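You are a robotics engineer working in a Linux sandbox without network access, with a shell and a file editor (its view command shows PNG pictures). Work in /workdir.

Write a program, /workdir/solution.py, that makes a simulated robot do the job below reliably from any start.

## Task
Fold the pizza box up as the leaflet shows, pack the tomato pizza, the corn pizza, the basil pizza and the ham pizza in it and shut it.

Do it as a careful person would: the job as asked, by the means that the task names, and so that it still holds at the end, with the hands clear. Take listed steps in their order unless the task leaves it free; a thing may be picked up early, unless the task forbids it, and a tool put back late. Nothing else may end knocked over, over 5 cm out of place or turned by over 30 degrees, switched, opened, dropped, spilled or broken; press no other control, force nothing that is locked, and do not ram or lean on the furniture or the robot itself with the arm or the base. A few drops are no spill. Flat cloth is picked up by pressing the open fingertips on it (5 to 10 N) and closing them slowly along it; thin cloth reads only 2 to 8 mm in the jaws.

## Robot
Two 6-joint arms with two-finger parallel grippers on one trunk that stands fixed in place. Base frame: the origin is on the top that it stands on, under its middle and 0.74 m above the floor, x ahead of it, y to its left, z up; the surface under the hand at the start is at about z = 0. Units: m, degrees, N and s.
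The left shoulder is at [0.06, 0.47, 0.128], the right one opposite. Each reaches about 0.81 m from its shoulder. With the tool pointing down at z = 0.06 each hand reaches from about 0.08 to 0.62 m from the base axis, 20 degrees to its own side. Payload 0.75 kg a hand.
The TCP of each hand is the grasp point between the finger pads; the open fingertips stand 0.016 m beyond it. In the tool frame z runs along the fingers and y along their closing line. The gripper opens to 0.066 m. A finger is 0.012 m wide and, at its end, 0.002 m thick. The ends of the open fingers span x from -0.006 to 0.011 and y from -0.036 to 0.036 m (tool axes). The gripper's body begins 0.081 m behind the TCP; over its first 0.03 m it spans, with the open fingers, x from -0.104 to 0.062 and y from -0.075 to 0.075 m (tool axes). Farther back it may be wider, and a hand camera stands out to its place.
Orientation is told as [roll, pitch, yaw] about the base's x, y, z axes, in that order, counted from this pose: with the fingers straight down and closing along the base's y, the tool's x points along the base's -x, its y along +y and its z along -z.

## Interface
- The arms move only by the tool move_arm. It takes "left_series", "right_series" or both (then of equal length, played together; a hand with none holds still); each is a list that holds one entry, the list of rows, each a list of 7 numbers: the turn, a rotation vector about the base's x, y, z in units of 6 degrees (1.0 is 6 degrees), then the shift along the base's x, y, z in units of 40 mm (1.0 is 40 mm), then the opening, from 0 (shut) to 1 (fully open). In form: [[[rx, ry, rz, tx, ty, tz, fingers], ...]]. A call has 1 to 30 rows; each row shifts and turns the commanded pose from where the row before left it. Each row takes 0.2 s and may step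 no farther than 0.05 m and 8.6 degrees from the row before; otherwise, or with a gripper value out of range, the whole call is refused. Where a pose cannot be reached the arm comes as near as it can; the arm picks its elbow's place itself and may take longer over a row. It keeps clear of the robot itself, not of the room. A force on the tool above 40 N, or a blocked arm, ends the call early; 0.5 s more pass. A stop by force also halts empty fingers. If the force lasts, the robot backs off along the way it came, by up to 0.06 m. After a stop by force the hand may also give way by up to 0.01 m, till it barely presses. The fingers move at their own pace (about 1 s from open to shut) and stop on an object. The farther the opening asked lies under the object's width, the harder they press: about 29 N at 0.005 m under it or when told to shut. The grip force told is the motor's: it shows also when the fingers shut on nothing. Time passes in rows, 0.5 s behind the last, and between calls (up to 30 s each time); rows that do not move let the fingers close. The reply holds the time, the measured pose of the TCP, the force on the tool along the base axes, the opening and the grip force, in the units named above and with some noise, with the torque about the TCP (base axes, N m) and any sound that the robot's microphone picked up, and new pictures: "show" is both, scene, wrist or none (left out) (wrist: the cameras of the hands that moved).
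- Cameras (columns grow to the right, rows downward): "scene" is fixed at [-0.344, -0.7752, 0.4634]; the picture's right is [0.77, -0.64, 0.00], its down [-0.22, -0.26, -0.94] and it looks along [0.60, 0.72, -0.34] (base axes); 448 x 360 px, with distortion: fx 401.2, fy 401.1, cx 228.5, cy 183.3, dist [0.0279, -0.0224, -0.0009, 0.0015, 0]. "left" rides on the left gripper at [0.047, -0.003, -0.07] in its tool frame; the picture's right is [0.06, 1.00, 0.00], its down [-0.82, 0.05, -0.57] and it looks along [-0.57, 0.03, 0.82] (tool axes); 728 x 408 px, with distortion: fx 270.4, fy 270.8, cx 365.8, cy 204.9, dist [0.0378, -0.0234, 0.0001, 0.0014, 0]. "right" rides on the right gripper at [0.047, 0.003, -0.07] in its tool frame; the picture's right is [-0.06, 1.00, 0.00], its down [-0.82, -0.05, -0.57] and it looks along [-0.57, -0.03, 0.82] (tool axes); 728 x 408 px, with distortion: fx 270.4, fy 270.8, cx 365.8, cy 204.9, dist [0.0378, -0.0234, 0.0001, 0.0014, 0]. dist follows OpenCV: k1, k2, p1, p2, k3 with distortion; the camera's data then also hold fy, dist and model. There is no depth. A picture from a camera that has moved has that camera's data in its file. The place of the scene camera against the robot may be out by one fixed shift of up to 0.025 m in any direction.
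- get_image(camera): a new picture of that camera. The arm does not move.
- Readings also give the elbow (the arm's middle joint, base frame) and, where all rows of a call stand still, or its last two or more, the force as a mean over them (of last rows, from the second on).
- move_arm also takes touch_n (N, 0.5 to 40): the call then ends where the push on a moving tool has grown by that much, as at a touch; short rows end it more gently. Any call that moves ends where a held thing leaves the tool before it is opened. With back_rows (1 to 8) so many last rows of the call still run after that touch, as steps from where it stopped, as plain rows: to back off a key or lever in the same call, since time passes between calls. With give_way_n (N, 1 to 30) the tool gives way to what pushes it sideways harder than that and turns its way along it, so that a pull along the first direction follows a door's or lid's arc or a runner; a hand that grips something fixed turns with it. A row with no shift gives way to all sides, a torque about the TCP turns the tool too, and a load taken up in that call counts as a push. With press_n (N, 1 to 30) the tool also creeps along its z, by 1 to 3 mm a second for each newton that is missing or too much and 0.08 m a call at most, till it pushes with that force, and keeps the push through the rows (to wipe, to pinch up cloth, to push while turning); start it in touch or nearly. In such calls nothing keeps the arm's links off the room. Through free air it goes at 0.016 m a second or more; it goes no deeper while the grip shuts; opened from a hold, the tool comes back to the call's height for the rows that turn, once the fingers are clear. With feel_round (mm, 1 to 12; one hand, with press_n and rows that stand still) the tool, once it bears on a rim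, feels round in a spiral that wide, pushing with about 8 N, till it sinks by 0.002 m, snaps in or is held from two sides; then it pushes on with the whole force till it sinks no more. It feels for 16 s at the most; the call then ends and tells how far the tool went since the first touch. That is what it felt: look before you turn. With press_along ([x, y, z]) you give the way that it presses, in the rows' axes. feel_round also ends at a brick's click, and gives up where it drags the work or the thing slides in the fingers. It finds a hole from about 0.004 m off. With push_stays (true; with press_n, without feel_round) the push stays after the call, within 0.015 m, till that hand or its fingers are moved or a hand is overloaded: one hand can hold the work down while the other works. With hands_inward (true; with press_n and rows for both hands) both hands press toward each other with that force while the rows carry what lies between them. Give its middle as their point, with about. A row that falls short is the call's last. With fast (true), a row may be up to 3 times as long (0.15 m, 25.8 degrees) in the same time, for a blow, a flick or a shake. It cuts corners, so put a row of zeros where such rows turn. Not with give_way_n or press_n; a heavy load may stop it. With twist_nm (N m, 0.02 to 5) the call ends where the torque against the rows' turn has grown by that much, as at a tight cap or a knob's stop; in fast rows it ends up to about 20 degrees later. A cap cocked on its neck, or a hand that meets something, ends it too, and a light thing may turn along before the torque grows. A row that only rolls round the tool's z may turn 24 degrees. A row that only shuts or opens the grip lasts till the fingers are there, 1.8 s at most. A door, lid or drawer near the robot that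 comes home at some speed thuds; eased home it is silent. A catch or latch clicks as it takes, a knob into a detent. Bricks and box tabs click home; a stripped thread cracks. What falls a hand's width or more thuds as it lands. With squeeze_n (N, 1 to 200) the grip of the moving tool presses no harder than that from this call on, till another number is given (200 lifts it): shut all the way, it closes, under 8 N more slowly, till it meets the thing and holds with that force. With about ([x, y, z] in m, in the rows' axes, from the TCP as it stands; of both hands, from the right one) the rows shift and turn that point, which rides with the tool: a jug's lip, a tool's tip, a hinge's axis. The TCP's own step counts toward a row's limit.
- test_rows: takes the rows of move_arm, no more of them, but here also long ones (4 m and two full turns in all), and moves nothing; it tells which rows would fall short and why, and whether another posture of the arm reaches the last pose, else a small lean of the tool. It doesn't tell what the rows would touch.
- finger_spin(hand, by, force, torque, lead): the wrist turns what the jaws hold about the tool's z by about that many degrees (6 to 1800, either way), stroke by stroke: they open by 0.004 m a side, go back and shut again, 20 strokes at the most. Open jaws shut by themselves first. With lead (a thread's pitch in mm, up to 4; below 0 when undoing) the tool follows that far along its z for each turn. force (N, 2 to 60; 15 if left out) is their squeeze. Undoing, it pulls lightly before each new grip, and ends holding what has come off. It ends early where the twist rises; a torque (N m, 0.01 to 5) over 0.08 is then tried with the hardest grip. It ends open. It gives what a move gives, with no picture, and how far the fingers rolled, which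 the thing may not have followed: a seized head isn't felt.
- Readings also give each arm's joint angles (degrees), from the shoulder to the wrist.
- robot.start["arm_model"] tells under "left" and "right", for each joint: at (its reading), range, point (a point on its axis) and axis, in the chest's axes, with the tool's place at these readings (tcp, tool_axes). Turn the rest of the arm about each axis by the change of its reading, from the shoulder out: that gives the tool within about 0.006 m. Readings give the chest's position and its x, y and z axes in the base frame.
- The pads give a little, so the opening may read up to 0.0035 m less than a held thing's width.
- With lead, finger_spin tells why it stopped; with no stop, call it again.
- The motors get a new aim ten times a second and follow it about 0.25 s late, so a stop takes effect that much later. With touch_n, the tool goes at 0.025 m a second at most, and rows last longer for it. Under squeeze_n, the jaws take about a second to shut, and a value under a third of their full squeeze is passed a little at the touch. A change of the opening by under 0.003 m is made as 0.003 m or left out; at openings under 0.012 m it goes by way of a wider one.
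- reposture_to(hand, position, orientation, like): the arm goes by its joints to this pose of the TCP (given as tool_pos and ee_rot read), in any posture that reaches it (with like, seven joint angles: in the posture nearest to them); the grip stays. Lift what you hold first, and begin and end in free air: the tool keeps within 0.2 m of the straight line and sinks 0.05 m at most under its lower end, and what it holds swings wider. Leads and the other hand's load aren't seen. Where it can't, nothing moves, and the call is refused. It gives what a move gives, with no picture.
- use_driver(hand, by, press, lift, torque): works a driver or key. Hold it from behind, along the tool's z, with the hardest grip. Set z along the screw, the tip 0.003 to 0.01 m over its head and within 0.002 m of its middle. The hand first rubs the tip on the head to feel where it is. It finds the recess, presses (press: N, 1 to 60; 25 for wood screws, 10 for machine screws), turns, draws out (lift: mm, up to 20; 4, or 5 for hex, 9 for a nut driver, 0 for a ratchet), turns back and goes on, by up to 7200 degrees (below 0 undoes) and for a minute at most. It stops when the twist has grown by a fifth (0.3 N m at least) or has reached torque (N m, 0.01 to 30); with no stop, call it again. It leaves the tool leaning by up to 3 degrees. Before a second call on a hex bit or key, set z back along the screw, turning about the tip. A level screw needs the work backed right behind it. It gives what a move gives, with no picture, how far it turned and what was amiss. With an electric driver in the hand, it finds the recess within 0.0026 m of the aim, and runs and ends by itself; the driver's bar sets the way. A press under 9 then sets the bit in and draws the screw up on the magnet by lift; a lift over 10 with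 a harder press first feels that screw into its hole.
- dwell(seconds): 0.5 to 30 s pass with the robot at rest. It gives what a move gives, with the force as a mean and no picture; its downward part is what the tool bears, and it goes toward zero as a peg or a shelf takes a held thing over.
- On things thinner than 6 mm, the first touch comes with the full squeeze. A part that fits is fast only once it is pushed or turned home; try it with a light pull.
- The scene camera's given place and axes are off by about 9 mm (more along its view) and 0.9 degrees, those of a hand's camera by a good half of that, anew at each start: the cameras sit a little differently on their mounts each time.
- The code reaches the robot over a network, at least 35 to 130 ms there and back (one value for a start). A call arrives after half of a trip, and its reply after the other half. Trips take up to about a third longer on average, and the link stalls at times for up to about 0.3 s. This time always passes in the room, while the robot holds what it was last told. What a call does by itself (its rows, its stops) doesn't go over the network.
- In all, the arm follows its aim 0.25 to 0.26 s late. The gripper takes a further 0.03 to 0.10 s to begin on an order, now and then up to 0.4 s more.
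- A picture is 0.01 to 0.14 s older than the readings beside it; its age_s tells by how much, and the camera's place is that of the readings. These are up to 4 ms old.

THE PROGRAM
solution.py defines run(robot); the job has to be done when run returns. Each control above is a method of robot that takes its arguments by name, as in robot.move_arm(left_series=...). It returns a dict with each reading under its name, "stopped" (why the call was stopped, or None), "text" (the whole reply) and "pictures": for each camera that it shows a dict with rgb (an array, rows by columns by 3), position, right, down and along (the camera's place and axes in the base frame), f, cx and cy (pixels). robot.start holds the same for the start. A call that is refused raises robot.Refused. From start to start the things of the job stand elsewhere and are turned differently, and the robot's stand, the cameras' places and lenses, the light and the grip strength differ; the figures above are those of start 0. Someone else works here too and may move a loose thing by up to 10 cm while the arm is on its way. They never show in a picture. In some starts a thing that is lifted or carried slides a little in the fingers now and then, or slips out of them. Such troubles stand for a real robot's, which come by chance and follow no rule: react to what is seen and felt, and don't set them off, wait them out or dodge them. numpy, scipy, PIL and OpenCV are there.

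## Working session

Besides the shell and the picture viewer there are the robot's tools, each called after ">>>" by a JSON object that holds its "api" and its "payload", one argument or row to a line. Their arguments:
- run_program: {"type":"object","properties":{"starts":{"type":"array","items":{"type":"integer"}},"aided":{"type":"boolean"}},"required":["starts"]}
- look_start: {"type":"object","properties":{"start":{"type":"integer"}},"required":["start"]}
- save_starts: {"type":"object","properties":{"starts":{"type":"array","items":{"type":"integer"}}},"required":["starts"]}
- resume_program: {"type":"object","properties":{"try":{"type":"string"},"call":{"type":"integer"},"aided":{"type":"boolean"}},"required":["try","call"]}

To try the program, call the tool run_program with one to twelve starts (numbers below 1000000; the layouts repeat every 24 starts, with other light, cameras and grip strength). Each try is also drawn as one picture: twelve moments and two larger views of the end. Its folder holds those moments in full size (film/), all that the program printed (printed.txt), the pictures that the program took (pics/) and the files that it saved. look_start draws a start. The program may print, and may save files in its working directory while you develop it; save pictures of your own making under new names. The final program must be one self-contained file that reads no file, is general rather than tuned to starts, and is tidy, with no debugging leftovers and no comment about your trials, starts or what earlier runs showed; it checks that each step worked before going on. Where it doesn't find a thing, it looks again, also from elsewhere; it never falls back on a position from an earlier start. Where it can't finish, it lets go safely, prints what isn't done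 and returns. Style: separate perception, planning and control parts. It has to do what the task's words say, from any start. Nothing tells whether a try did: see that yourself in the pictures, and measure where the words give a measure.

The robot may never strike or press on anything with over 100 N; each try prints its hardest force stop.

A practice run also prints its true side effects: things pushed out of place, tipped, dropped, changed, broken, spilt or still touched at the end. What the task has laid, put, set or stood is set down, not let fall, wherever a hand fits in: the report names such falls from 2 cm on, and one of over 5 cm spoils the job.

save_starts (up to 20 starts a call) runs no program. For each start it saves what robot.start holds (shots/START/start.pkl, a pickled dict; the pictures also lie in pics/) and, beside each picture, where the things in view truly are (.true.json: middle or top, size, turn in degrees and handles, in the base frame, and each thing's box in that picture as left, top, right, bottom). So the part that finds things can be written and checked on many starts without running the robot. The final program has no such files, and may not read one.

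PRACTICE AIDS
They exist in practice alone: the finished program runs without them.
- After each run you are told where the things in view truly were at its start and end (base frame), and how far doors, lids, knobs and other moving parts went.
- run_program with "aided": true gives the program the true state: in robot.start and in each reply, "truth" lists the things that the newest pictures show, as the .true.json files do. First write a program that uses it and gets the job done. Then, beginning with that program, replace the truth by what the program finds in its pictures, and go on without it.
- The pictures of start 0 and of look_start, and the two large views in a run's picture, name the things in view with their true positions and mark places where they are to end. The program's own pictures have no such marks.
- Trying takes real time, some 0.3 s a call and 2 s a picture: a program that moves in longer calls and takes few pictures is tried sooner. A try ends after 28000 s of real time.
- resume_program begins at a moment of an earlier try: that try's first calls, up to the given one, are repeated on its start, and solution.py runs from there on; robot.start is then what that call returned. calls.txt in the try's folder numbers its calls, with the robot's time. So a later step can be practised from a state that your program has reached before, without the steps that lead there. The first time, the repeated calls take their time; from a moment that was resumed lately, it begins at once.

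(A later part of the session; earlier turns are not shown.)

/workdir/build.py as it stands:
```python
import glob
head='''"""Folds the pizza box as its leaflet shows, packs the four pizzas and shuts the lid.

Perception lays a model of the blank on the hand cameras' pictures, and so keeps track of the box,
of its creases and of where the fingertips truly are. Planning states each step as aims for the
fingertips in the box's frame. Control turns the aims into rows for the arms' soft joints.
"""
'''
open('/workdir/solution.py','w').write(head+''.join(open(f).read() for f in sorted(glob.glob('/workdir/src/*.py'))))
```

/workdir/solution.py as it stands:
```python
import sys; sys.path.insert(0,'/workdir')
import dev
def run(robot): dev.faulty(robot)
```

>>> {"api": "run_program", "payload": {
  "starts": [168,169,171,173,174,178,181,183],
  "aided": true
}}

```text
start 168: the program ran to its end; ended at 1757 s after 810 calls; force stops 0; side effects: none; picture: runs/108_start168/film.png
truly, at the start (base frame, m): pizza box middle [0.188, 0.071, 0.002], turned 29.0 degrees; tomato pizza middle [0.112, -0.203, 0.021], turned -85.0 degrees; pizza box inside top [0.187, 0.072, 0.003], turned 29.0 degrees; corn pizza middle [0.115, -0.297, 0.021], turned -2.0 degrees; basil pizza middle [0.219, -0.292, 0.021], turned 94.0 degrees; ham pizza middle [0.215, -0.198, 0.021], turned 179.0 degrees; pizza box front wall middle [0.245, -0.031, 0.002], turned to -0.0 degrees (shut 90.0, open 0.0); pizza box wall top middle [0.258, -0.056, 0.002], turned to -0.0 degrees (shut 90.0, open 0.0); pizza box right front ear middle [0.342, 0.022, 0.002], turned to -0.0 degrees (shut 90.0, open 0.0); pizza box inner wall middle [0.272, -0.081, 0.002], turned to 0.0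 degrees (shut 90.0, open 0.0); leaflet middle [0.462, 0.102, 0.133], turned -88.0 degrees; pizza box right side middle [0.285, 0.125, 0.002], turned to 0.0 degrees (shut 90.0, open 0.0); pizza box left front ear middle [0.148, -0.086, 0.002], turned to -0.0 degrees (shut 90.0, open 0.0); pizza box left side middle [0.09, 0.016, 0.002], turned to 0.0 degrees (shut 90.0, open 0.0); pizza box back wall middle [0.131, 0.173, 0.002], turned to -0.0 degrees (shut 90.0, open 0.0); pizza box right back ear middle [0.229, 0.227, 0.002], turned to 0.0 degrees (shut 90.0, open 0.0)
truly, at the end (base frame, m): wooden serving board middle [0.166, -0.247, 0.006], turned -88.0 degrees; pizza box back wall middle [0.187, 0.108, 0.027], turned to 89.2 degrees (shut 90.0, open 0.0); pizza box wall top middle [0.184, -0.072, 0.052], turned to 90.0 degrees (shut 90.0, open 0.0); pizza box front wall middle [0.184, -0.075, 0.027], turned to 89.4 degrees (shut 90.0, open 0.0); pizza box inner wall middle [0.185, -0.068, 0.027], turned to 89.2 degrees (shut 90.0, open 0.0); leaflet middle [0.462, 0.102, 0.133], turned -88.0 degrees; pizza box lid middle [0.186, 0.022, 0.048], turned to 93.0 degrees (shut 90.0, open 0.0); pizza box right lid wing middle [0.269, 0.018, 0.029], turned to 87.9 degrees (shut 90.0, open 0.0); pizza box right side middle [0.272, 0.015, 0.027], turned to 89.5 degrees (shut 90.0, open 0.0); pizza box left lid wing middle [0.104, 0.021, 0.029], turned to 89.3 degrees (shut 90.0, open 0.0); pizza box left side middle [0.099, 0.018, 0.027], turned to 89.5 degrees (shut 90.0, open 0.0)
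truly, parts that move: pizza box front wall turns from 90 (shut) to 0 (open) degrees: -0 at the start, -0.2 to 90.6 on the way, 89.4 at the end; pizza box wall top turns from 90 (shut) to 0 (open) degrees: -0 at the start, -0.5 to 93.9 on the way, 90 at the end; pizza box right front ear turns from 90 (shut) to 0 (open) degrees: -0 at the start, -66.6 to 153.1 on the way, 89.6 at the end; pizza box inner wall turns from 90 (shut) to 0 (open) degrees: 0 at the start, -0.1 to 141.4 on the way, 89.2 at the end; pizza box right side turns from 90 (shut) to 0 (open) degrees: 0 at the start, 0 to 157.2 on the way, 89.5 at the end; pizza box left front ear turns from 90 (shut) to 0 (open) degrees: -0 at the start, -62.6 to 151.9 on the way, 89.6 at the end; pizza box left side turns from 90 (shut) to 0 (open) degrees: 0 at the start, 0 to 155.9 on the way, 89.5 at the end; pizza box back wall turns from 90 (shut) to 0 (open) degrees: -0 at the start, -1.2 to 90.5 on the way, 89.2 at the end
The box is folded, holds the four pizzas and is shut.

start 169: the program ran to its end; ended at 1702 s after 778 calls; force stops 0; side effects: none; picture: runs/108_start169/film.png
truly, at the start (base frame, m): pizza box middle [0.183, -0.065, 0.002], turned 169.0 degrees; tomato pizza middle [0.103, 0.207, 0.021], turned 97.0 degrees; pizza box inside top [0.182, -0.066, 0.003], turned 169.0 degrees; corn pizza middle [0.096, 0.3, 0.021], turned -180.0 degrees; basil pizza middle [-0.008, 0.292, 0.021], turned -84.0 degrees; ham pizza middle [0.0, 0.199, 0.021], turned 1.0 degrees; pizza box left lid wing middle [0.238, -0.312, 0.002], turned to 0.0 degrees (shut 90.0, open 0.0); pizza box lid flap middle [0.118, -0.394, 0.002], turned to 0.0 degrees (shut 90.0, open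 0.0); pizza box left back ear middle [0.27, -0.2, 0.002], turned to 0.0 degrees (shut 90.0, open 0.0); pizza box lid middle [0.139, -0.289, 0.002], turned to 0.0 degrees (shut 90.0, open 0.0); pizza box inner wall middle [0.216, 0.105, 0.002], turned to 0.0 degrees (shut 90.0, open 0.0); pizza box back wall middle [0.16, -0.179, 0.002], turned to -0.0 degrees (shut 90.0, open 0.0); wooden serving board middle [0.048, 0.25, 0.006], turned 94.0 degrees; pizza box wall top middle [0.21, 0.078, 0.002], turned to -0.0 degrees (shut 90.0, open 0.0); pizza box left side middle [0.292, -0.086, 0.002], turned to 0.0 degrees (shut 90.0, open 0.0)
truly, at the end (base frame, m): pizza box middle [0.198, -0.018, 0.002], turned -180.0 degrees; tomato pizza middle [0.172, -0.06, 0.012], turned 90.0 degrees; pizza box inside top [0.198, -0.02, 0.003], turned -180.0 degrees; corn pizza middle [0.239, -0.046, 0.012], turned 0.0 degrees; basil pizza middle [0.227, 0.019, 0.012], turned -90.0 degrees; ham pizza middle [0.162, 0.009, 0.012], turned -179.0 degrees; wooden serving board middle [0.047, 0.25, 0.006], turned 94.0 degrees; pizza box back wall middle [0.199, -0.11, 0.027], turned to 89.9 degrees (shut 90.0, open 0.0); pizza box wall top middle [0.198, 0.07, 0.052], turned to 90.3 degrees (shut 90.0, open 0.0); pizza box front wall middle [0.198, 0.074, 0.027], turned to 89.4 degrees (shut 90.0, open 0.0); pizza box inner wall middle [0.198, 0.066, 0.027], turned to 88.9 degrees (shut 90.0, open 0.0); pizza box lid flap middle [0.198, 0.063, 0.024], turned to 87.8 degrees (shut 90.0, open 0.0); pizza box lid middle [0.198, -0.023, 0.048], turned to 92.3 degrees (shut 90.0, open 0.0); pizza box left side middle [0.285, -0.018, 0.027], turned to 89.5 degrees (shut 90.0, open 0.0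); pizza box right side middle [0.112, -0.018, 0.027], turned to 89.5 degrees (shut 90.0, open 0.0)
truly, parts that move: pizza box left lid wing turns from 90 (shut) to 0 (open) degrees: 0 at the start, 0 to 146.9 on the way, 87.9 at the end; pizza box lid flap turns from 90 (shut) to 0 (open) degrees: 0 at the start, 0 to 140.6 on the way, 87.8 at the end; pizza box left back ear turns from 90 (shut) to 0 (open) degrees: 0 at the start, -40.4 to 152.6 on the way, 89.6 at the end; pizza box lid turns from 90 (shut) to 0 (open) degrees: 0 at the start, -0.7 to 92.3 on the way, 92.3 at the end; pizza box inner wall turns from 90 (shut) to 0 (open) degrees: 0 at the start, -0.1 to 136.8 on the way, 88.9 at the end; pizza box back wall turns from 90 (shut) to 0 (open) degrees: -0 at the start, -0.4 to 90.5 on the way, 89.9 at the end; pizza box wall top turns from 90 (shut) to 0 (open) degrees: -0 at the start, -0.8 to 93.9 on the way, 90.3 at the end; pizza box left side turns from 90 (shut) to 0 (open) degrees: 0 at the start, 0 to 151.5 on the way, 89.5 at the end
The box is folded, holds the four pizzas and is shut.

start 171: the program ran to its end; ended at 1709 s after 784 calls; force stops 0; side effects: pizza corn was dropped, not set down; corn pizza was let fall 6 cm into its place; picture: runs/108_start171/film.png
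truly, at the start (base frame, m): pizza box middle [0.203, 0.104, 0.002], turned 10.0 degrees; tomato pizza middle [0.141, -0.17, 0.021], turned -85.0 degrees; pizza box inside top [0.203, 0.106, 0.003], turned 10.0 degrees; corn pizza middle [0.144, -0.264, 0.021], turned -2.0 degrees; basil pizza middle [0.248, -0.26, 0.021], turned 94.0 degrees; ham pizza middle [0.245, -0.166, 0.021], turned 179.0 degrees; pizza box right front ear middle [0.334, 0.009, 0.002], turned to -0.0 degrees (shut 90.0, open 0.0); pizza box front wall middle [0.224, -0.011, 0.002], turned to -0.0 degrees (shut 90.0, open 0.0); pizza box wall top middle [0.229, -0.039, 0.002], turned to -0.0 degrees (shut 90.0, open 0.0); pizza box inner wall middle [0.234, -0.066, 0.002], turned to 0.0 degrees (shut 90.0, open 0.0); leaflet middle [0.474, 0.061, 0.133], turned -84.0 degrees; pizza box right side middle [0.313, 0.124, 0.002], turned to 0.0 degrees (shut 90.0, open 0.0); pizza box left front ear middle [0.115, -0.032, 0.002], turned to -0.0 degrees (shut 90.0, open 0.0); pizza box left side middle [0.093, 0.084, 0.002], turned to 0.0 degrees (shut 90.0, open 0.0); wooden serving board middle [0.194, -0.215, 0.006], turned -88.0 degrees; pizza box right back ear middle [0.292, 0.239, 0.002], turned to 0.0 degrees (shut 90.0, open 0.0)
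truly, at the end (base frame, m): wooden serving board middle [0.194, -0.215, 0.006], turned -88.0 degrees; pizza box back wall middle [0.196, 0.111, 0.027], turned to 89.6 degrees (shut 90.0, open 0.0); pizza box wall top middle [0.194, -0.069, 0.052], turned to 90.7 degrees (shut 90.0, open 0.0); pizza box front wall middle [0.194, -0.072, 0.027], turned to 89.4 degrees (shut 90.0, open 0.0); pizza box inner wall middle [0.195, -0.065, 0.027], turned to 88.5 degrees (shut 90.0, open 0.0); pizza box lid middle [0.196, 0.025, 0.048], turned to 92.6 degrees (shut 90.0, open 0.0); pizza box right lid wing middle [0.278, 0.022, 0.029], turned to 87.9 degrees (shut 90.0, open 0.0); leaflet middle [0.474, 0.061, 0.133], turned -84.0 degrees; pizza box right side middle [0.282, 0.019, 0.027], turned to 89.5 degrees (shut 90.0, open 0.0); pizza box left lid wing middle [0.113, 0.023, 0.029], turned to 87.9 degrees (shut 90.0, open 0.0); pizza box left side middle [0.109, 0.021, 0.027], turned to 89.5 degrees (shut 90.0, open 0.0)
truly, parts that move: pizza box right front ear turns from 90 (shut) to 0 (open) degrees: -0 at the start, -29.8 to 152 on the way, 89.6 at the end; pizza box front wall turns from 90 (shut) to 0 (open) degrees: -0 at the start, -0.2 to 91.4 on the way, 89.4 at the end; pizza box wall top turns from 90 (shut) to 0 (open) degrees: -0 at the start, -0.6 to 93.7 on the way, 90.7 at the end; pizza box inner wall turns from 90 (shut) to 0 (open) degrees: 0 at the start, -0.1 to 134.8 on the way, 88.5 at the end; pizza box right side turns from 90 (shut) to 0 (open) degrees: 0 at the start, 0 to 148.8 on the way, 89.5 at the end; pizza box left front ear turns from 90 (shut) to 0 (open) degrees: -0 at the start, -58.3 to 152.6 on the way, 89.6 at the end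; pizza box left side turns from 90 (shut) to 0 (open) degrees: 0 at the start, 0 to 154.7 on the way, 89.5 at the end; pizza box right back ear turns from 90 (shut) to 0 (open) degrees: 0 at the start, -30.4 to 152.5 on the way, 90.2 at the end
The box is folded, holds the four pizzas and is shut.

start 173: the program ran to its end; ended at 1709 s after 784 calls; force stops 0; side effects: pizza tomato was dropped, not set down; tomato pizza was let fall 6 cm into its place; picture: runs/108_start173/film.png
truly, at the start (base frame, m): pizza box middle [0.181, 0.065, 0.002], turned -3.0 degrees; tomato pizza middle [0.002, -0.189, 0.021], turned -86.0 degrees; pizza box inside top [0.181, 0.067, 0.003], turned -3.0 degrees; corn pizza middle [0.003, -0.283, 0.021], turned -3.0 degrees; basil pizza middle [0.107, -0.282, 0.021], turned 93.0 degrees; ham pizza middle [0.106, -0.188, 0.021], turned 178.0 degrees; leaflet middle [0.444, 0.071, 0.133], turned -86.0 degrees; pizza box right front ear middle [0.286, -0.059, 0.002], turned to -0.0 degrees (shut 90.0, open 0.0); pizza box right side middle [0.292, 0.059, 0.002], turned to 0.0 degrees (shut 90.0, open 0.0); pizza box front wall middle [0.174, -0.052, 0.002], turned to -0.0 degrees (shut 90.0, open 0.0); pizza box wall top middle [0.173, -0.08, 0.002], turned to -0.0 degrees (shut 90.0, open 0.0); pizza box inner wall middle [0.171, -0.108, 0.002], turned to 0.0 degrees (shut 90.0, open 0.0); pizza box right back ear middle [0.299, 0.175, 0.002], turned to 0.0 degrees (shut 90.0, open 0.0); pizza box back wall middle [0.188, 0.182, 0.002], turned to -0.0 degrees (shut 90.0, open 0.0); pizza box left front ear middle [0.063, -0.046, 0.002], turned to -0.0 degrees (shut 90.0, open 0.0); pizza box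 left side middle [0.069, 0.071, 0.002], turned to 0.0 degrees (shut 90.0, open 0.0)
truly, at the end (base frame, m): wooden serving board middle [0.055, -0.235, 0.006], turned -89.0 degrees; pizza box back wall middle [0.2, 0.117, 0.027], turned to 87.4 degrees (shut 90.0, open 0.0); pizza box wall top middle [0.201, -0.065, 0.052], turned to 90.5 degrees (shut 90.0, open 0.0); pizza box front wall middle [0.201, -0.068, 0.027], turned to 89.4 degrees (shut 90.0, open 0.0); pizza box inner wall middle [0.201, -0.061, 0.027], turned to 88.7 degrees (shut 90.0, open 0.0); pizza box lid flap middle [0.201, -0.056, 0.032], turned to 87.4 degrees (shut 90.0, open 0.0); leaflet middle [0.444, 0.071, 0.133], turned -86.0 degrees; pizza box lid middle [0.2, 0.031, 0.052], turned to 92.2 degrees (shut 90.0, open 0.0); pizza box right lid wing middle [0.283, 0.028, 0.032], turned to 88.2 degrees (shut 90.0, open 0.0); pizza box right side middle [0.287, 0.024, 0.027], turned to 89.5 degrees (shut 90.0, open 0.0); pizza box left lid wing middle [0.118, 0.027, 0.032], turned to 87.9 degrees (shut 90.0, open 0.0); pizza box left side middle [0.114, 0.024, 0.027], turned to 89.5 degrees (shut 90.0, open 0.0)
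truly, parts that move: pizza box right front ear turns from 90 (shut) to 0 (open) degrees: -0 at the start, -68.4 to 153.2 on the way, 89.6 at the end; pizza box right side turns from 90 (shut) to 0 (open) degrees: 0 at the start, 0 to 157.9 on the way, 89.5 at the end; pizza box front wall turns from 90 (shut) to 0 (open) degrees: -0 at the start, -0.2 to 90.5 on the way, 89.4 at the end; pizza box wall top turns from 90 (shut) to 0 (open) degrees: -0 at the start, -1 to 93.9 on the way, 90.5 at the end; pizza box inner wall turns from 90 (shut) to 0 (open) degrees: 0 at the start, -0.1 to 131.4 on the way, 88.7 at the end; pizza box right back ear turns from 90 (shut) to 0 (open) degrees: 0 at the start, -68.3 to 153.6 on the way, 89.4 at the end; pizza box back wall turns from 90 (shut) to 0 (open) degrees: -0 at the start, -0.4 to 90.5 on the way, 87.4 at the end; pizza box left front ear turns from 90 (shut) to 0 (open) degrees: -0 at the start, -59.2 to 152.8 on the way, 89.6 at the end
The box is folded, holds the four pizzas and is shut.

start 174: the program ran to its end; ended at 1692 s after 770 calls; force stops 0; side effects: none; picture: runs/108_start174/film.png
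truly, at the start (base frame, m): pizza box middle [0.182, -0.094, 0.002], turned 151.0 degrees; tomato pizza middle [0.156, 0.234, 0.021], turned 128.0 degrees; pizza box inside top [0.181, -0.096, 0.003], turned 151.0 degrees; corn pizza middle [0.101, 0.31, 0.021], turned -149.0 degrees; basil pizza middle [0.017, 0.25, 0.021], turned -53.0 degrees; ham pizza middle [0.071, 0.174, 0.021], turned 32.0 degrees; pizza box left lid wing middle [0.16, -0.346, 0.002], turned to 0.0 degrees (shut 90.0, open 0.0); pizza box left back ear middle [0.224, -0.25, 0.002], turned to 0.0 degrees (shut 90.0, open 0.0); pizza box left side middle [0.28, -0.148, 0.002], turned to 0.0 degrees (shut 90.0, open 0.0); pizza box lid middle [0.072, -0.295, 0.002], turned to 0.0 degrees (shut 90.0, open 0.0); wooden serving board middle [0.086, 0.242, 0.006], turned 125.0 degrees; pizza box back wall middle [0.126, -0.197, 0.002], turned to -0.0 degrees (shut 90.0, open 0.0); pizza box lid flap middle [0.021, -0.389, 0.002], turned to 0.0 degrees (shut 90.0, open 0.0)
truly, at the end (base frame, m): pizza box middle [0.196, -0.017, 0.002], turned 180.0 degrees; tomato pizza middle [0.165, -0.063, 0.012], turned 90.0 degrees; pizza box inside top [0.196, -0.019, 0.003], turned 180.0 degrees; corn pizza middle [0.238, -0.045, 0.012], turned 90.0 degrees; basil pizza middle [0.225, 0.018, 0.012], turned 2.0 degrees; ham pizza middle [0.153, 0.01, 0.012], turned 90.0 degrees; wooden serving board middle [0.086, 0.242, 0.006], turned 125.0 degrees; pizza box left back ear middle [0.254, -0.106, 0.027], turned to 89.6 degrees (shut 90.0, open 0.0); pizza box back wall middle [0.196, -0.109, 0.027], turned to 89.6 degrees (shut 90.0, open 0.0); pizza box wall top middle [0.196, 0.071, 0.052],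 turned to 88.8 degrees (shut 90.0, open 0.0); pizza box right back ear middle [0.137, -0.106, 0.027], turned to 89.6 degrees (shut 90.0, open 0.0); pizza box front wall middle [0.196, 0.075, 0.027], turned to 89.4 degrees (shut 90.0, open 0.0); pizza box inner wall middle [0.196, 0.067, 0.027], turned to 90.4 degrees (shut 90.0, open 0.0); pizza box lid flap middle [0.196, 0.064, 0.024], turned to 87.5 degrees (shut 90.0, open 0.0); pizza box lid middle [0.196, -0.023, 0.048], turned to 92.6 degrees (shut 90.0, open 0.0); pizza box left lid wing middle [0.279, -0.02, 0.029], turned to 87.9 degrees (shut 90.0, open 0.0)
truly, parts that move: pizza box left lid wing turns from 90 (shut) to 0 (open) degrees: 0 at the start, 0 to 146.8 on the way, 87.9 at the end; pizza box left back ear turns from 90 (shut) to 0 (open) degrees: 0 at the start, -36.4 to 154.8 on the way, 89.6 at the end; pizza box left side turns from 90 (shut) to 0 (open) degrees: 0 at the start, 0 to 150.1 on the way, 89.5 at the end; pizza box lid turns from 90 (shut) to 0 (open) degrees: 0 at the start, -0.9 to 92.6 on the way, 92.6 at the end; pizza box back wall turns from 90 (shut) to 0 (open) degrees: -0 at the start, -0.9 to 90.5 on the way, 89.6 at the end; pizza box lid flap turns from 90 (shut) to 0 (open) degrees: 0 at the start, 0 to 138 on the way, 87.5 at the end; pizza box right front ear turns from 90 (shut) to 0 (open) degrees: -0 at the start, -69.3 to 152.9 on the way, 89.6 at the end; pizza box inner wall turns from 90 (shut) to 0 (open) degrees: 0 at the start, -0.1 to 141.4 on the way, 90.4 at the end
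The box is folded, holds the four pizzas and is shut.

start 178: the program ran to its end; ended at 1712 s after 753 calls; force stops 0; side effects: none; picture: runs/108_start178/film.png
truly, at the start (base frame, m): pizza box middle [0.209, -0.129, 0.002], turned 164.0 degrees; tomato pizza middle [0.251, 0.177, 0.021], turned 72.0 degrees; pizza box inside top [0.208, -0.131, 0.003], turned 164.0 degrees; corn pizza middle [0.285, 0.265, 0.021], turned 155.0 degrees; basil pizza middle [0.188, 0.303, 0.021], turned -109.0 degrees; ham pizza middle [0.154, 0.215, 0.021], turned -24.0 degrees; pizza box wall top middle [0.249, 0.011, 0.002], turned to -0.0 degrees (shut 90.0, open 0.0); pizza box front wall middle [0.242, -0.017, 0.002], turned to -0.0 degrees (shut 90.0, open 0.0); pizza box inner wall middle [0.257, 0.037, 0.002], turned to 0.0 degrees (shut 90.0, open 0.0); pizza box left front ear middle [0.349, -0.047, 0.002], turned to -0.0 degrees (shut 90.0, open 0.0); pizza box right front ear middle [0.135, 0.015, 0.002], turned to -0.0 degrees (shut 90.0, open 0.0); pizza box left side middle [0.316, -0.16, 0.002], turned to 0.0 degrees (shut 90.0, open 0.0); pizza box right side middle [0.102, -0.098, 0.002], turned to 0.0 degrees (shut 90.0, open 0.0); wooden serving board middle [0.219, 0.24, 0.006], turned 69.0 degrees; pizza box back wall middle [0.176, -0.241, 0.002], turned to -0.0 degrees (shut 90.0, open 0.0); pizza box left back ear middle [0.284, -0.272, 0.002], turned to 0.0 degrees (shut 90.0, open 0.0)
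truly, at the end (base frame, m): pizza box middle [0.191, -0.019, 0.002], turned -180.0 degrees; tomato pizza middle [0.163, -0.062, 0.012], turned 1.0 degrees; corn pizza middle [0.23, -0.046, 0.012], turned 1.0 degrees; basil pizza middle [0.218, 0.016, 0.012], turned -90.0 degrees; ham pizza middle [0.152, 0.009, 0.012], turned 0.0 degrees; wooden serving board middle [0.219, 0.24, 0.006], turned 69.0 degrees; pizza box left back ear middle [0.25, -0.107, 0.027], turned to 89.7 degrees (shut 90.0, open 0.0); pizza box back wall middle [0.191, -0.111, 0.027], turned to 89.9 degrees (shut 90.0, open 0.0); pizza box wall top middle [0.191, 0.07, 0.052], turned to 90.8 degrees (shut 90.0, open 0.0); pizza box right back ear middle [0.133, -0.107, 0.027], turned to 89.6 degrees (shut 90.0, open 0.0); pizza box front wall middle [0.191, 0.073, 0.027], turned to 89.4 degrees (shut 90.0, open 0.0); pizza box inner wall middle [0.191, 0.066, 0.027], turned to 88.4 degrees (shut 90.0, open 0.0); pizza box lid flap middle [0.191, 0.062, 0.024], turned to 87.9 degrees (shut 90.0, open 0.0); pizza box lid middle [0.191, -0.024, 0.048], turned to 92.3 degrees (shut 90.0, open 0.0); pizza box left lid wing middle [0.274, -0.021, 0.029], turned to 87.9 degrees (shut 90.0, open 0.0); pizza box left side middle [0.278, -0.019, 0.027], turned to 89.5 degrees (shut 90.0, open 0.0)
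truly, parts that move: pizza box wall top turns from 90 (shut) to 0 (open) degrees: -0 at the start, -0.7 to 93.9 on the way, 90.8 at the end; pizza box front wall turns from 90 (shut) to 0 (open) degrees: -0 at the start, -0.2 to 90.6 on the way, 89.4 at the end; pizza box inner wall turns from 90 (shut) to 0 (open) degrees: 0 at the start, -0.1 to 139.5 on the way, 88.4 at the end; pizza box left front ear turns from 90 (shut) to 0 (open) degrees: -0 at the start, -30.9 to 152.1 on the way, 89.6 at the end; pizza box right front ear turns from 90 (shut) to 0 (open) degrees: -0 at the start, -61.3 to 153.1 on the way, 89.6 at the end; pizza box left side turns from 90 (shut) to 0 (open) degrees: 0 at the start, 0 to 149.1 on the way, 89.5 at the end; pizza box right side turns from 90 (shut) to 0 (open) degrees: 0 at the start, 0 to 155.7 on the way, 89.5 at the end; pizza box back wall turns from 90 (shut) to 0 (open) degrees: -0 at the start, -1.4 to 90.5 on the way, 89.9 at the end
The box is folded, holds the four pizzas and is shut.

start 181: the program ran to its end; ended at 1706 s after 784 calls; force stops 0; side effects: none; picture: runs/108_start181/film.png
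truly, at the start (base frame, m): pizza box middle [0.181, -0.107, 0.002], turned -174.0 degrees; tomato pizza middle [0.2, 0.217, 0.021], turned 111.0 degrees; pizza box inside top [0.182, -0.109, 0.003], turned -174.0 degrees; corn pizza middle [0.171, 0.307, 0.021], turned -166.0 degrees; basil pizza middle [0.072, 0.274, 0.021], turned -70.0 degrees; ham pizza middle [0.102, 0.185, 0.021], turned 15.0 degrees; pizza box left lid wing middle [0.306, -0.327, 0.002], turned to 0.0 degrees (shut 90.0, open 0.0); pizza box lid flap middle [0.215, -0.44, 0.002], turned to 0.0 degrees (shut 90.0, open 0.0); pizza box lid middle [0.205, -0.334, 0.002], turned to 0.0 degrees (shut 90.0, open 0.0); pizza box left back ear middle [0.304, -0.211, 0.002], turned to 0.0 degrees (shut 90.0, open 0.0); wooden serving board middle [0.136, 0.246, 0.006], turned 108.0 degrees; pizza box right lid wing middle [0.104, -0.348, 0.002], turned to 0.0 degrees (shut 90.0, open 0.0); pizza box back wall middle [0.193, -0.223, 0.002], turned to -0.0 degrees (shut 90.0, open 0.0); pizza box left side middle [0.293, -0.096, 0.002], turned to 0.0 degrees (shut 90.0, open 0.0); pizza box right back ear middle [0.082, -0.234, 0.002], turned to 0.0 degrees (shut 90.0, open 0.0)
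truly, at the end (base frame, m): pizza box middle [0.194, -0.019, 0.002], turned 180.0 degrees; tomato pizza middle [0.162, -0.058, 0.012], turned 89.0 degrees; pizza box inside top [0.194, -0.021, 0.003], turned 180.0 degrees; corn pizza middle [0.234, -0.044, 0.012], turned 90.0 degrees; basil pizza middle [0.227, 0.024, 0.012], turned -90.0 degrees; ham pizza middle [0.155, 0.012, 0.012], turned 90.0 degrees; wooden serving board middle [0.136, 0.245, 0.006], turned 108.0 degrees; pizza box back wall middle [0.194, -0.112, 0.027], turned to 87.4 degrees (shut 90.0, open 0.0); pizza box wall top middle [0.195, 0.069, 0.052], turned to 90.5 degrees (shut 90.0, open 0.0); pizza box front wall middle [0.195, 0.073, 0.027], turned to 89.4 degrees (shut 90.0, open 0.0); pizza box inner wall middle [0.195, 0.066, 0.027], turned to 88.6 degrees (shut 90.0, open 0.0); pizza box lid flap middle [0.195, 0.061, 0.032], turned to 87.3 degrees (shut 90.0, open 0.0); pizza box lid middle [0.194, -0.026, 0.052], turned to 92.3 degrees (shut 90.0, open 0.0); pizza box left lid wing middle [0.276, -0.023, 0.032], turned to 89.6 degrees (shut 90.0, open 0.0); pizza box left side middle [0.281, -0.02, 0.027], turned to 90.0 degrees (shut 90.0, open 0.0); pizza box right side middle [0.107, -0.019, 0.027], turned to 89.5 degrees (shut 90.0, open 0.0)
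truly, parts that move: pizza box left lid wing turns from 90 (shut) to 0 (open) degrees: 0 at the start, 0 to 151.9 on the way, 89.6 at the end; pizza box lid flap turns from 90 (shut) to 0 (open) degrees: 0 at the start, 0 to 142.6 on the way, 87.3 at the end; pizza box lid turns from 90 (shut) to 0 (open) degrees: 0 at the start, -0.8 to 92.5 on the way, 92.3 at the end; pizza box left back ear turns from 90 (shut) to 0 (open) degrees: 0 at the start, -70.1 to 152.6 on the way, 89.4 at the end; pizza box right lid wing turns from 90 (shut) to 0 (open) degrees: 0 at the start, 0 to 149.3 on the way, 87.8 at the end; pizza box back wall turns from 90 (shut) to 0 (open) degrees: -0 at the start, -0.8 to 90.5 on the way, 87.4 at the end; pizza box left side turns from 90 (shut) to 0 (open) degrees: 0 at the start, 0 to 158.1 on the way, 90 at the end; pizza box right back ear turns from 90 (shut) to 0 (open) degrees: 0 at the start, -27.7 to 152.3 on the way, 89.4 at the end
The box is folded, holds the four pizzas and is shut.

start 183: the program ran to its end; ended at 1761 s after 831 calls; force stops 2, the hardest at 47 N; side effects: pizza basil was dropped, not set down; basil pizza was let fall 6 cm into its place; picture: runs/108_start183/film.png
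truly, at the start (base frame, m): pizza box middle [0.21, 0.125, 0.002], turned 0.0 degrees; tomato pizza middle [0.146, -0.195, 0.021], turned -76.0 degrees; pizza box inside top [0.21, 0.127, 0.003], turned 0.0 degrees; corn pizza middle [0.164, -0.288, 0.021], turned 7.0 degrees; basil pizza middle [0.266, -0.267, 0.021], turned 103.0 degrees; ham pizza middle [0.248, -0.175, 0.021], turned -172.0 degrees; pizza box right front ear middle [0.321, 0.007, 0.002], turned to -0.0 degrees (shut 90.0, open 0.0); pizza box front wall middle [0.21, 0.008, 0.002], turned to -0.0 degrees (shut 90.0, open 0.0); pizza box wall top middle [0.21, -0.02, 0.002], turned to -0.0 degrees (shut 90.0, open 0.0); pizza box inner wall middle [0.21, -0.048, 0.002], turned to 0.0 degrees (shut 90.0, open 0.0); leaflet middle [0.472, 0.074, 0.133], turned -88.0 degrees; pizza box right side middle [0.322, 0.125, 0.002], turned to 0.0 degrees (shut 90.0, open 0.0); pizza box left front ear middle [0.098, 0.008, 0.002], turned to -0.0 degrees (shut 90.0, open 0.0); wooden serving board middle [0.206, -0.231, 0.006], turned -79.0 degrees; pizza box left side middle [0.099, 0.125, 0.002], turned to 0.0 degrees (shut 90.0, open 0.0); pizza box right back ear middle [0.322, 0.241, 0.002], turned to 0.0 degrees (shut 90.0, open 0.0)
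truly, at the end (base frame, m): wooden serving board middle [0.206, -0.231, 0.006], turned -79.0 degrees; pizza box back wall middle [0.184, 0.112, 0.027], turned to 89.9 degrees (shut 90.0, open 0.0); pizza box wall top middle [0.185, -0.069, 0.052], turned to 90.2 degrees (shut 90.0, open 0.0); pizza box front wall middle [0.185, -0.072, 0.027], turned to 89.4 degrees (shut 90.0, open 0.0); pizza box inner wall middle [0.185, -0.065, 0.027], turned to 89.0 degrees (shut 90.0, open 0.0); pizza box lid middle [0.184, 0.025, 0.048], turned to 92.3 degrees (shut 90.0, open 0.0); leaflet middle [0.472, 0.074, 0.133], turned -88.0 degrees; pizza box right lid wing middle [0.267, 0.023, 0.029], turned to 87.9 degrees (shut 90.0, open 0.0); pizza box right side middle [0.271, 0.02, 0.027], turned to 89.5 degrees (shut 90.0, open 0.0); pizza box left lid wing middle [0.102, 0.022, 0.029], turned to 89.0 degrees (shut 90.0, open 0.0); pizza box left side middle [0.098, 0.02, 0.027], turned to 89.5 degrees (shut 90.0, open 0.0)
truly, parts that move: pizza box right front ear turns from 90 (shut) to 0 (open) degrees: -0 at the start, -68.4 to 153 on the way, 89.6 at the end; pizza box front wall turns from 90 (shut) to 0 (open) degrees: -0 at the start, -0.7 to 90.6 on the way, 89.4 at the end; pizza box wall top turns from 90 (shut) to 0 (open) degrees: -0 at the start, -0.8 to 94.1 on the way, 90.2 at the end; pizza box inner wall turns from 90 (shut) to 0 (open) degrees: 0 at the start, 0 to 142.2 on the way, 89 at the end; pizza box right side turns from 90 (shut) to 0 (open) degrees: 0 at the start, 0 to 157.8 on the way, 89.5 at the end; pizza box left front ear turns from 90 (shut) to 0 (open) degrees: -0 at the start, -69.5 to 152.4 on the way, 89.6 at the end; pizza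 box left side turns from 90 (shut) to 0 (open) degrees: 0 at the start, 0 to 157.9 on the way, 89.5 at the end; pizza box right back ear turns from 90 (shut) to 0 (open) degrees: 0 at the start, -68.3 to 152.2 on the way, 89.6 at the end
The box is folded, holds the four pizzas and is shut.
```

```bash
cd /workdir && python3 mock.py | tail -5; python3 build.py; python3 -c "import solution; print('ok')"; wc -l solution.py; head -40 solution.py; python3 sm.py 108 | grep -E "inject|#8|FAIL" | head -60
```

```text
ok
1959 solution.py
"""Folds the pizza box as its leaflet shows, packs the four pizzas and shuts the lid.

Perception lays a model of the blank on the hand cameras' pictures, and so keeps track of the box,
of its creases and of where the fingertips truly are. Planning states each step as aims for the
fingertips in the box's frame. Control turns the aims into rows for the arms' soft joints.
"""
import re
from contextlib import suppress
from copy import deepcopy
from typing import NamedTuple

import cv2
import numpy as np
from scipy.optimize import least_squares

MM = 0.001
UP = np.array([0.0, 0.0, 1.0])


# =============================================================== geometry and arm model

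def unit(v):
    v = np.asarray(v, float)
    return v / np.linalg.norm(v, axis=-1, keepdims=True)


def rot(vec):
    """Rotation matrix of a rotation vector."""
    return cv2.Rodrigues(np.asarray(vec, float))[0]


def rotvec(mat):
    """Rotation vector of a rotation matrix, exact for small angles too."""
    v = np.array([mat[2, 1] - mat[1, 2], mat[0, 2] - mat[2, 0], mat[1, 0] - mat[0, 1]]) / 2
    sine, cosine = np.linalg.norm(v), (np.trace(mat) - 1) / 2
    if sine < 1e-6:
        return v if cosine > 0 else cv2.Rodrigues(mat)[0].ravel()
    return v * np.arctan2(sine, cosine) / sine


  !! inject box 3 [-9.4 49.5] iw=33/19 @31(197,143,-4) iw=30/33 fw=85/92 iw=82
  !! inject box 5 [30.  67.5] @40(193,22,0) fbe=90 nbe=90
#8 c558: t(-73,-232)
  !! inject before tomato at [ -27. -140.   46.] call 573
  !! inject way corn at [  -7. -222.   46.] call 625
  !! inject way basil at [  30. -200.   46.] call 676
  !! inject moved ham [ 61.4 -19.5   0. ] h(37,-226) h(35,-223) h(-40,-26)
  !! inject box 3 [ 53.3 -33.8] iw=19 fw=84/90 iw=34 iw=76
  !! inject box 6 [85.2  8.2] lf=25/22 lf=82 fwg=5/9 fwg=24 @49(185,-16,5) fwg=44 fwg=87 nwg=12/22 nwg=36/40 nwg=87 @57(195,-23,0)
#8 c563: t(-96,-230)
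  !! inject way tomato at [ -68. -193.   46.] call 578
  !! inject before corn at [  41. -140.   46.] call 627
  !! inject moved basil [ 80.2 -30.4   0. ] b(-196,-283) b(-207,-314) b(-207,-315) b(28,-36) h(-199,-221)
  !! inject lift ham at [-199. -221.   46.] call 711
  !! inject box 5 [55.9 46. ] @37(193,26,0) fbe=90 nbe=90
  !! inject box 7 [44.8 31.5] BW=14
#8 c549: t(-55,-196)
  !! inject lift tomato at [ -55. -196.   46.] call 561
  !! inject over corn at [41. 27. 72.] call 604
  !! inject way basil at [  32. -173.   46.] call 636
  !! inject way ham at [   3. -169.   46.] call 717
  !! inject box 2 [ -6.  -54.8] fw=81/87 nfe=90 ffe=90
#3 c198: @26(206,113,-2) iw=30/20 fw=85/92 FAIL@27L iw=70/33 @28(206,127,-3) FAIL@30L iw=72 nw=87
  !! inject box 4 [ 55.9 -64.1] @35(195,83,0) FW=19 click click
#8 c550: t(-201,-214) lid=7
  !! inject over tomato at [-27.  41.  72.] call 572
  !! inject before corn at [  41. -140.   46.] call 601
  !! inject way basil at [ -14. -195.   46.] call 658
  !! inject way ham at [ -84. -197.   46.] call 713
  !! inject box 3 [ 4.9 84. ] FAIL@28L iw=15/20 @29(197,-128,0) @31(198,-139,-1) iw=33 iw=85
#8 c547: t(-42,-258)
  !! inject way tomato at [ -39. -233.   46.] call 562
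  !! inject moved corn [75.  37.4  0. ] c(-92,-337) c(-96,-334) c(40,27) b(-179,-273)
  !! inject way basil at [ -97. -221.   46.] call 641
  !! inject lift ham at [-126. -197.   46.] call 698
  !! inject box 9 [10.6 75.4] @83(196,-25,1) BW=41 BW=87/90 lid=72/69 lf=96
  !! inject box 6 [ 55.8 -62.1] lf=28/25 lf=84 fwg=-1/6 fwg=11/16 @50(184,-14,6) fwg=34 fwg=87 nwg=4/19 nwg=34 nwg=85 @57(194,-24,0)
#8 c538:
  !! inject moved tomato [  2.3 -86.5   0. ] t? t(58,-204) t(57,-204) lid=9/6 t(-26,44) c(90,-291)
  !! inject way corn at [  56. -185.   46.] call 588
  !! inject way basil at [   4. -272.   46.] call 634
  !! inject lift ham at [ -39. -240.   46.] call 683
  !! inject box 9 [ 40.4 -57.3] BW=40 BW=90 lid=70 lf=96
  !! inject box 1 [ 52.4 -17. ] @8(189,-108,-7) nw=8 nw=28 nw=53 nw=87 nfe=0/-11 nbe=0/-11 @14(174,-114,0) @17(164,-111,1) fw=16 fw=38 fw=83 fw=92
  !! inject box 3 [-19.5  62.6] @29(197,-127,-2) iw=18 iw=28 ffe=89/82 iw=44/41 iw=86
#8 c571: t(2,-243)
  !! inject way tomato at [ -14. -186.   46.] call 586
  !! inject moved corn [21.7 49.   0. ] c(-29,-337) c(-29,-331) c(41,26) b(-126,-295)
  !! inject lift basil at [-126. -295.   46.] call 668
  !! inject way ham at [ -53. -155.   46.] call 712
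  !! inject box 1 [ -9.8 -60.7] nw=8 [call 52] stops so far: 1, the hardest at 40 N | stopped in row 23 (left hand): the force on the tool passed its limit at 40 N (th @9(229,123,-1) nw=15 nw=37 nw=79 nw=93 @14(177,114,0) fw=8 @17(167,113,2) fw=23 fw=45 fw=84 fw=93
  !! inject box 5 [ -2.6 -72.9] @40(194,22,0) fbe=90 nbe=90
#8 c598: t(-40,-222)
  !! inject lift tomato at [ -40. -222.   46.] call 611
  !! inject way corn at [   6. -237.   46.] call 658
  !! inject over basil at [ 27. -40.  72.] call 717
  !! inject before ham at [ -41. -140.   46.] call 750
```

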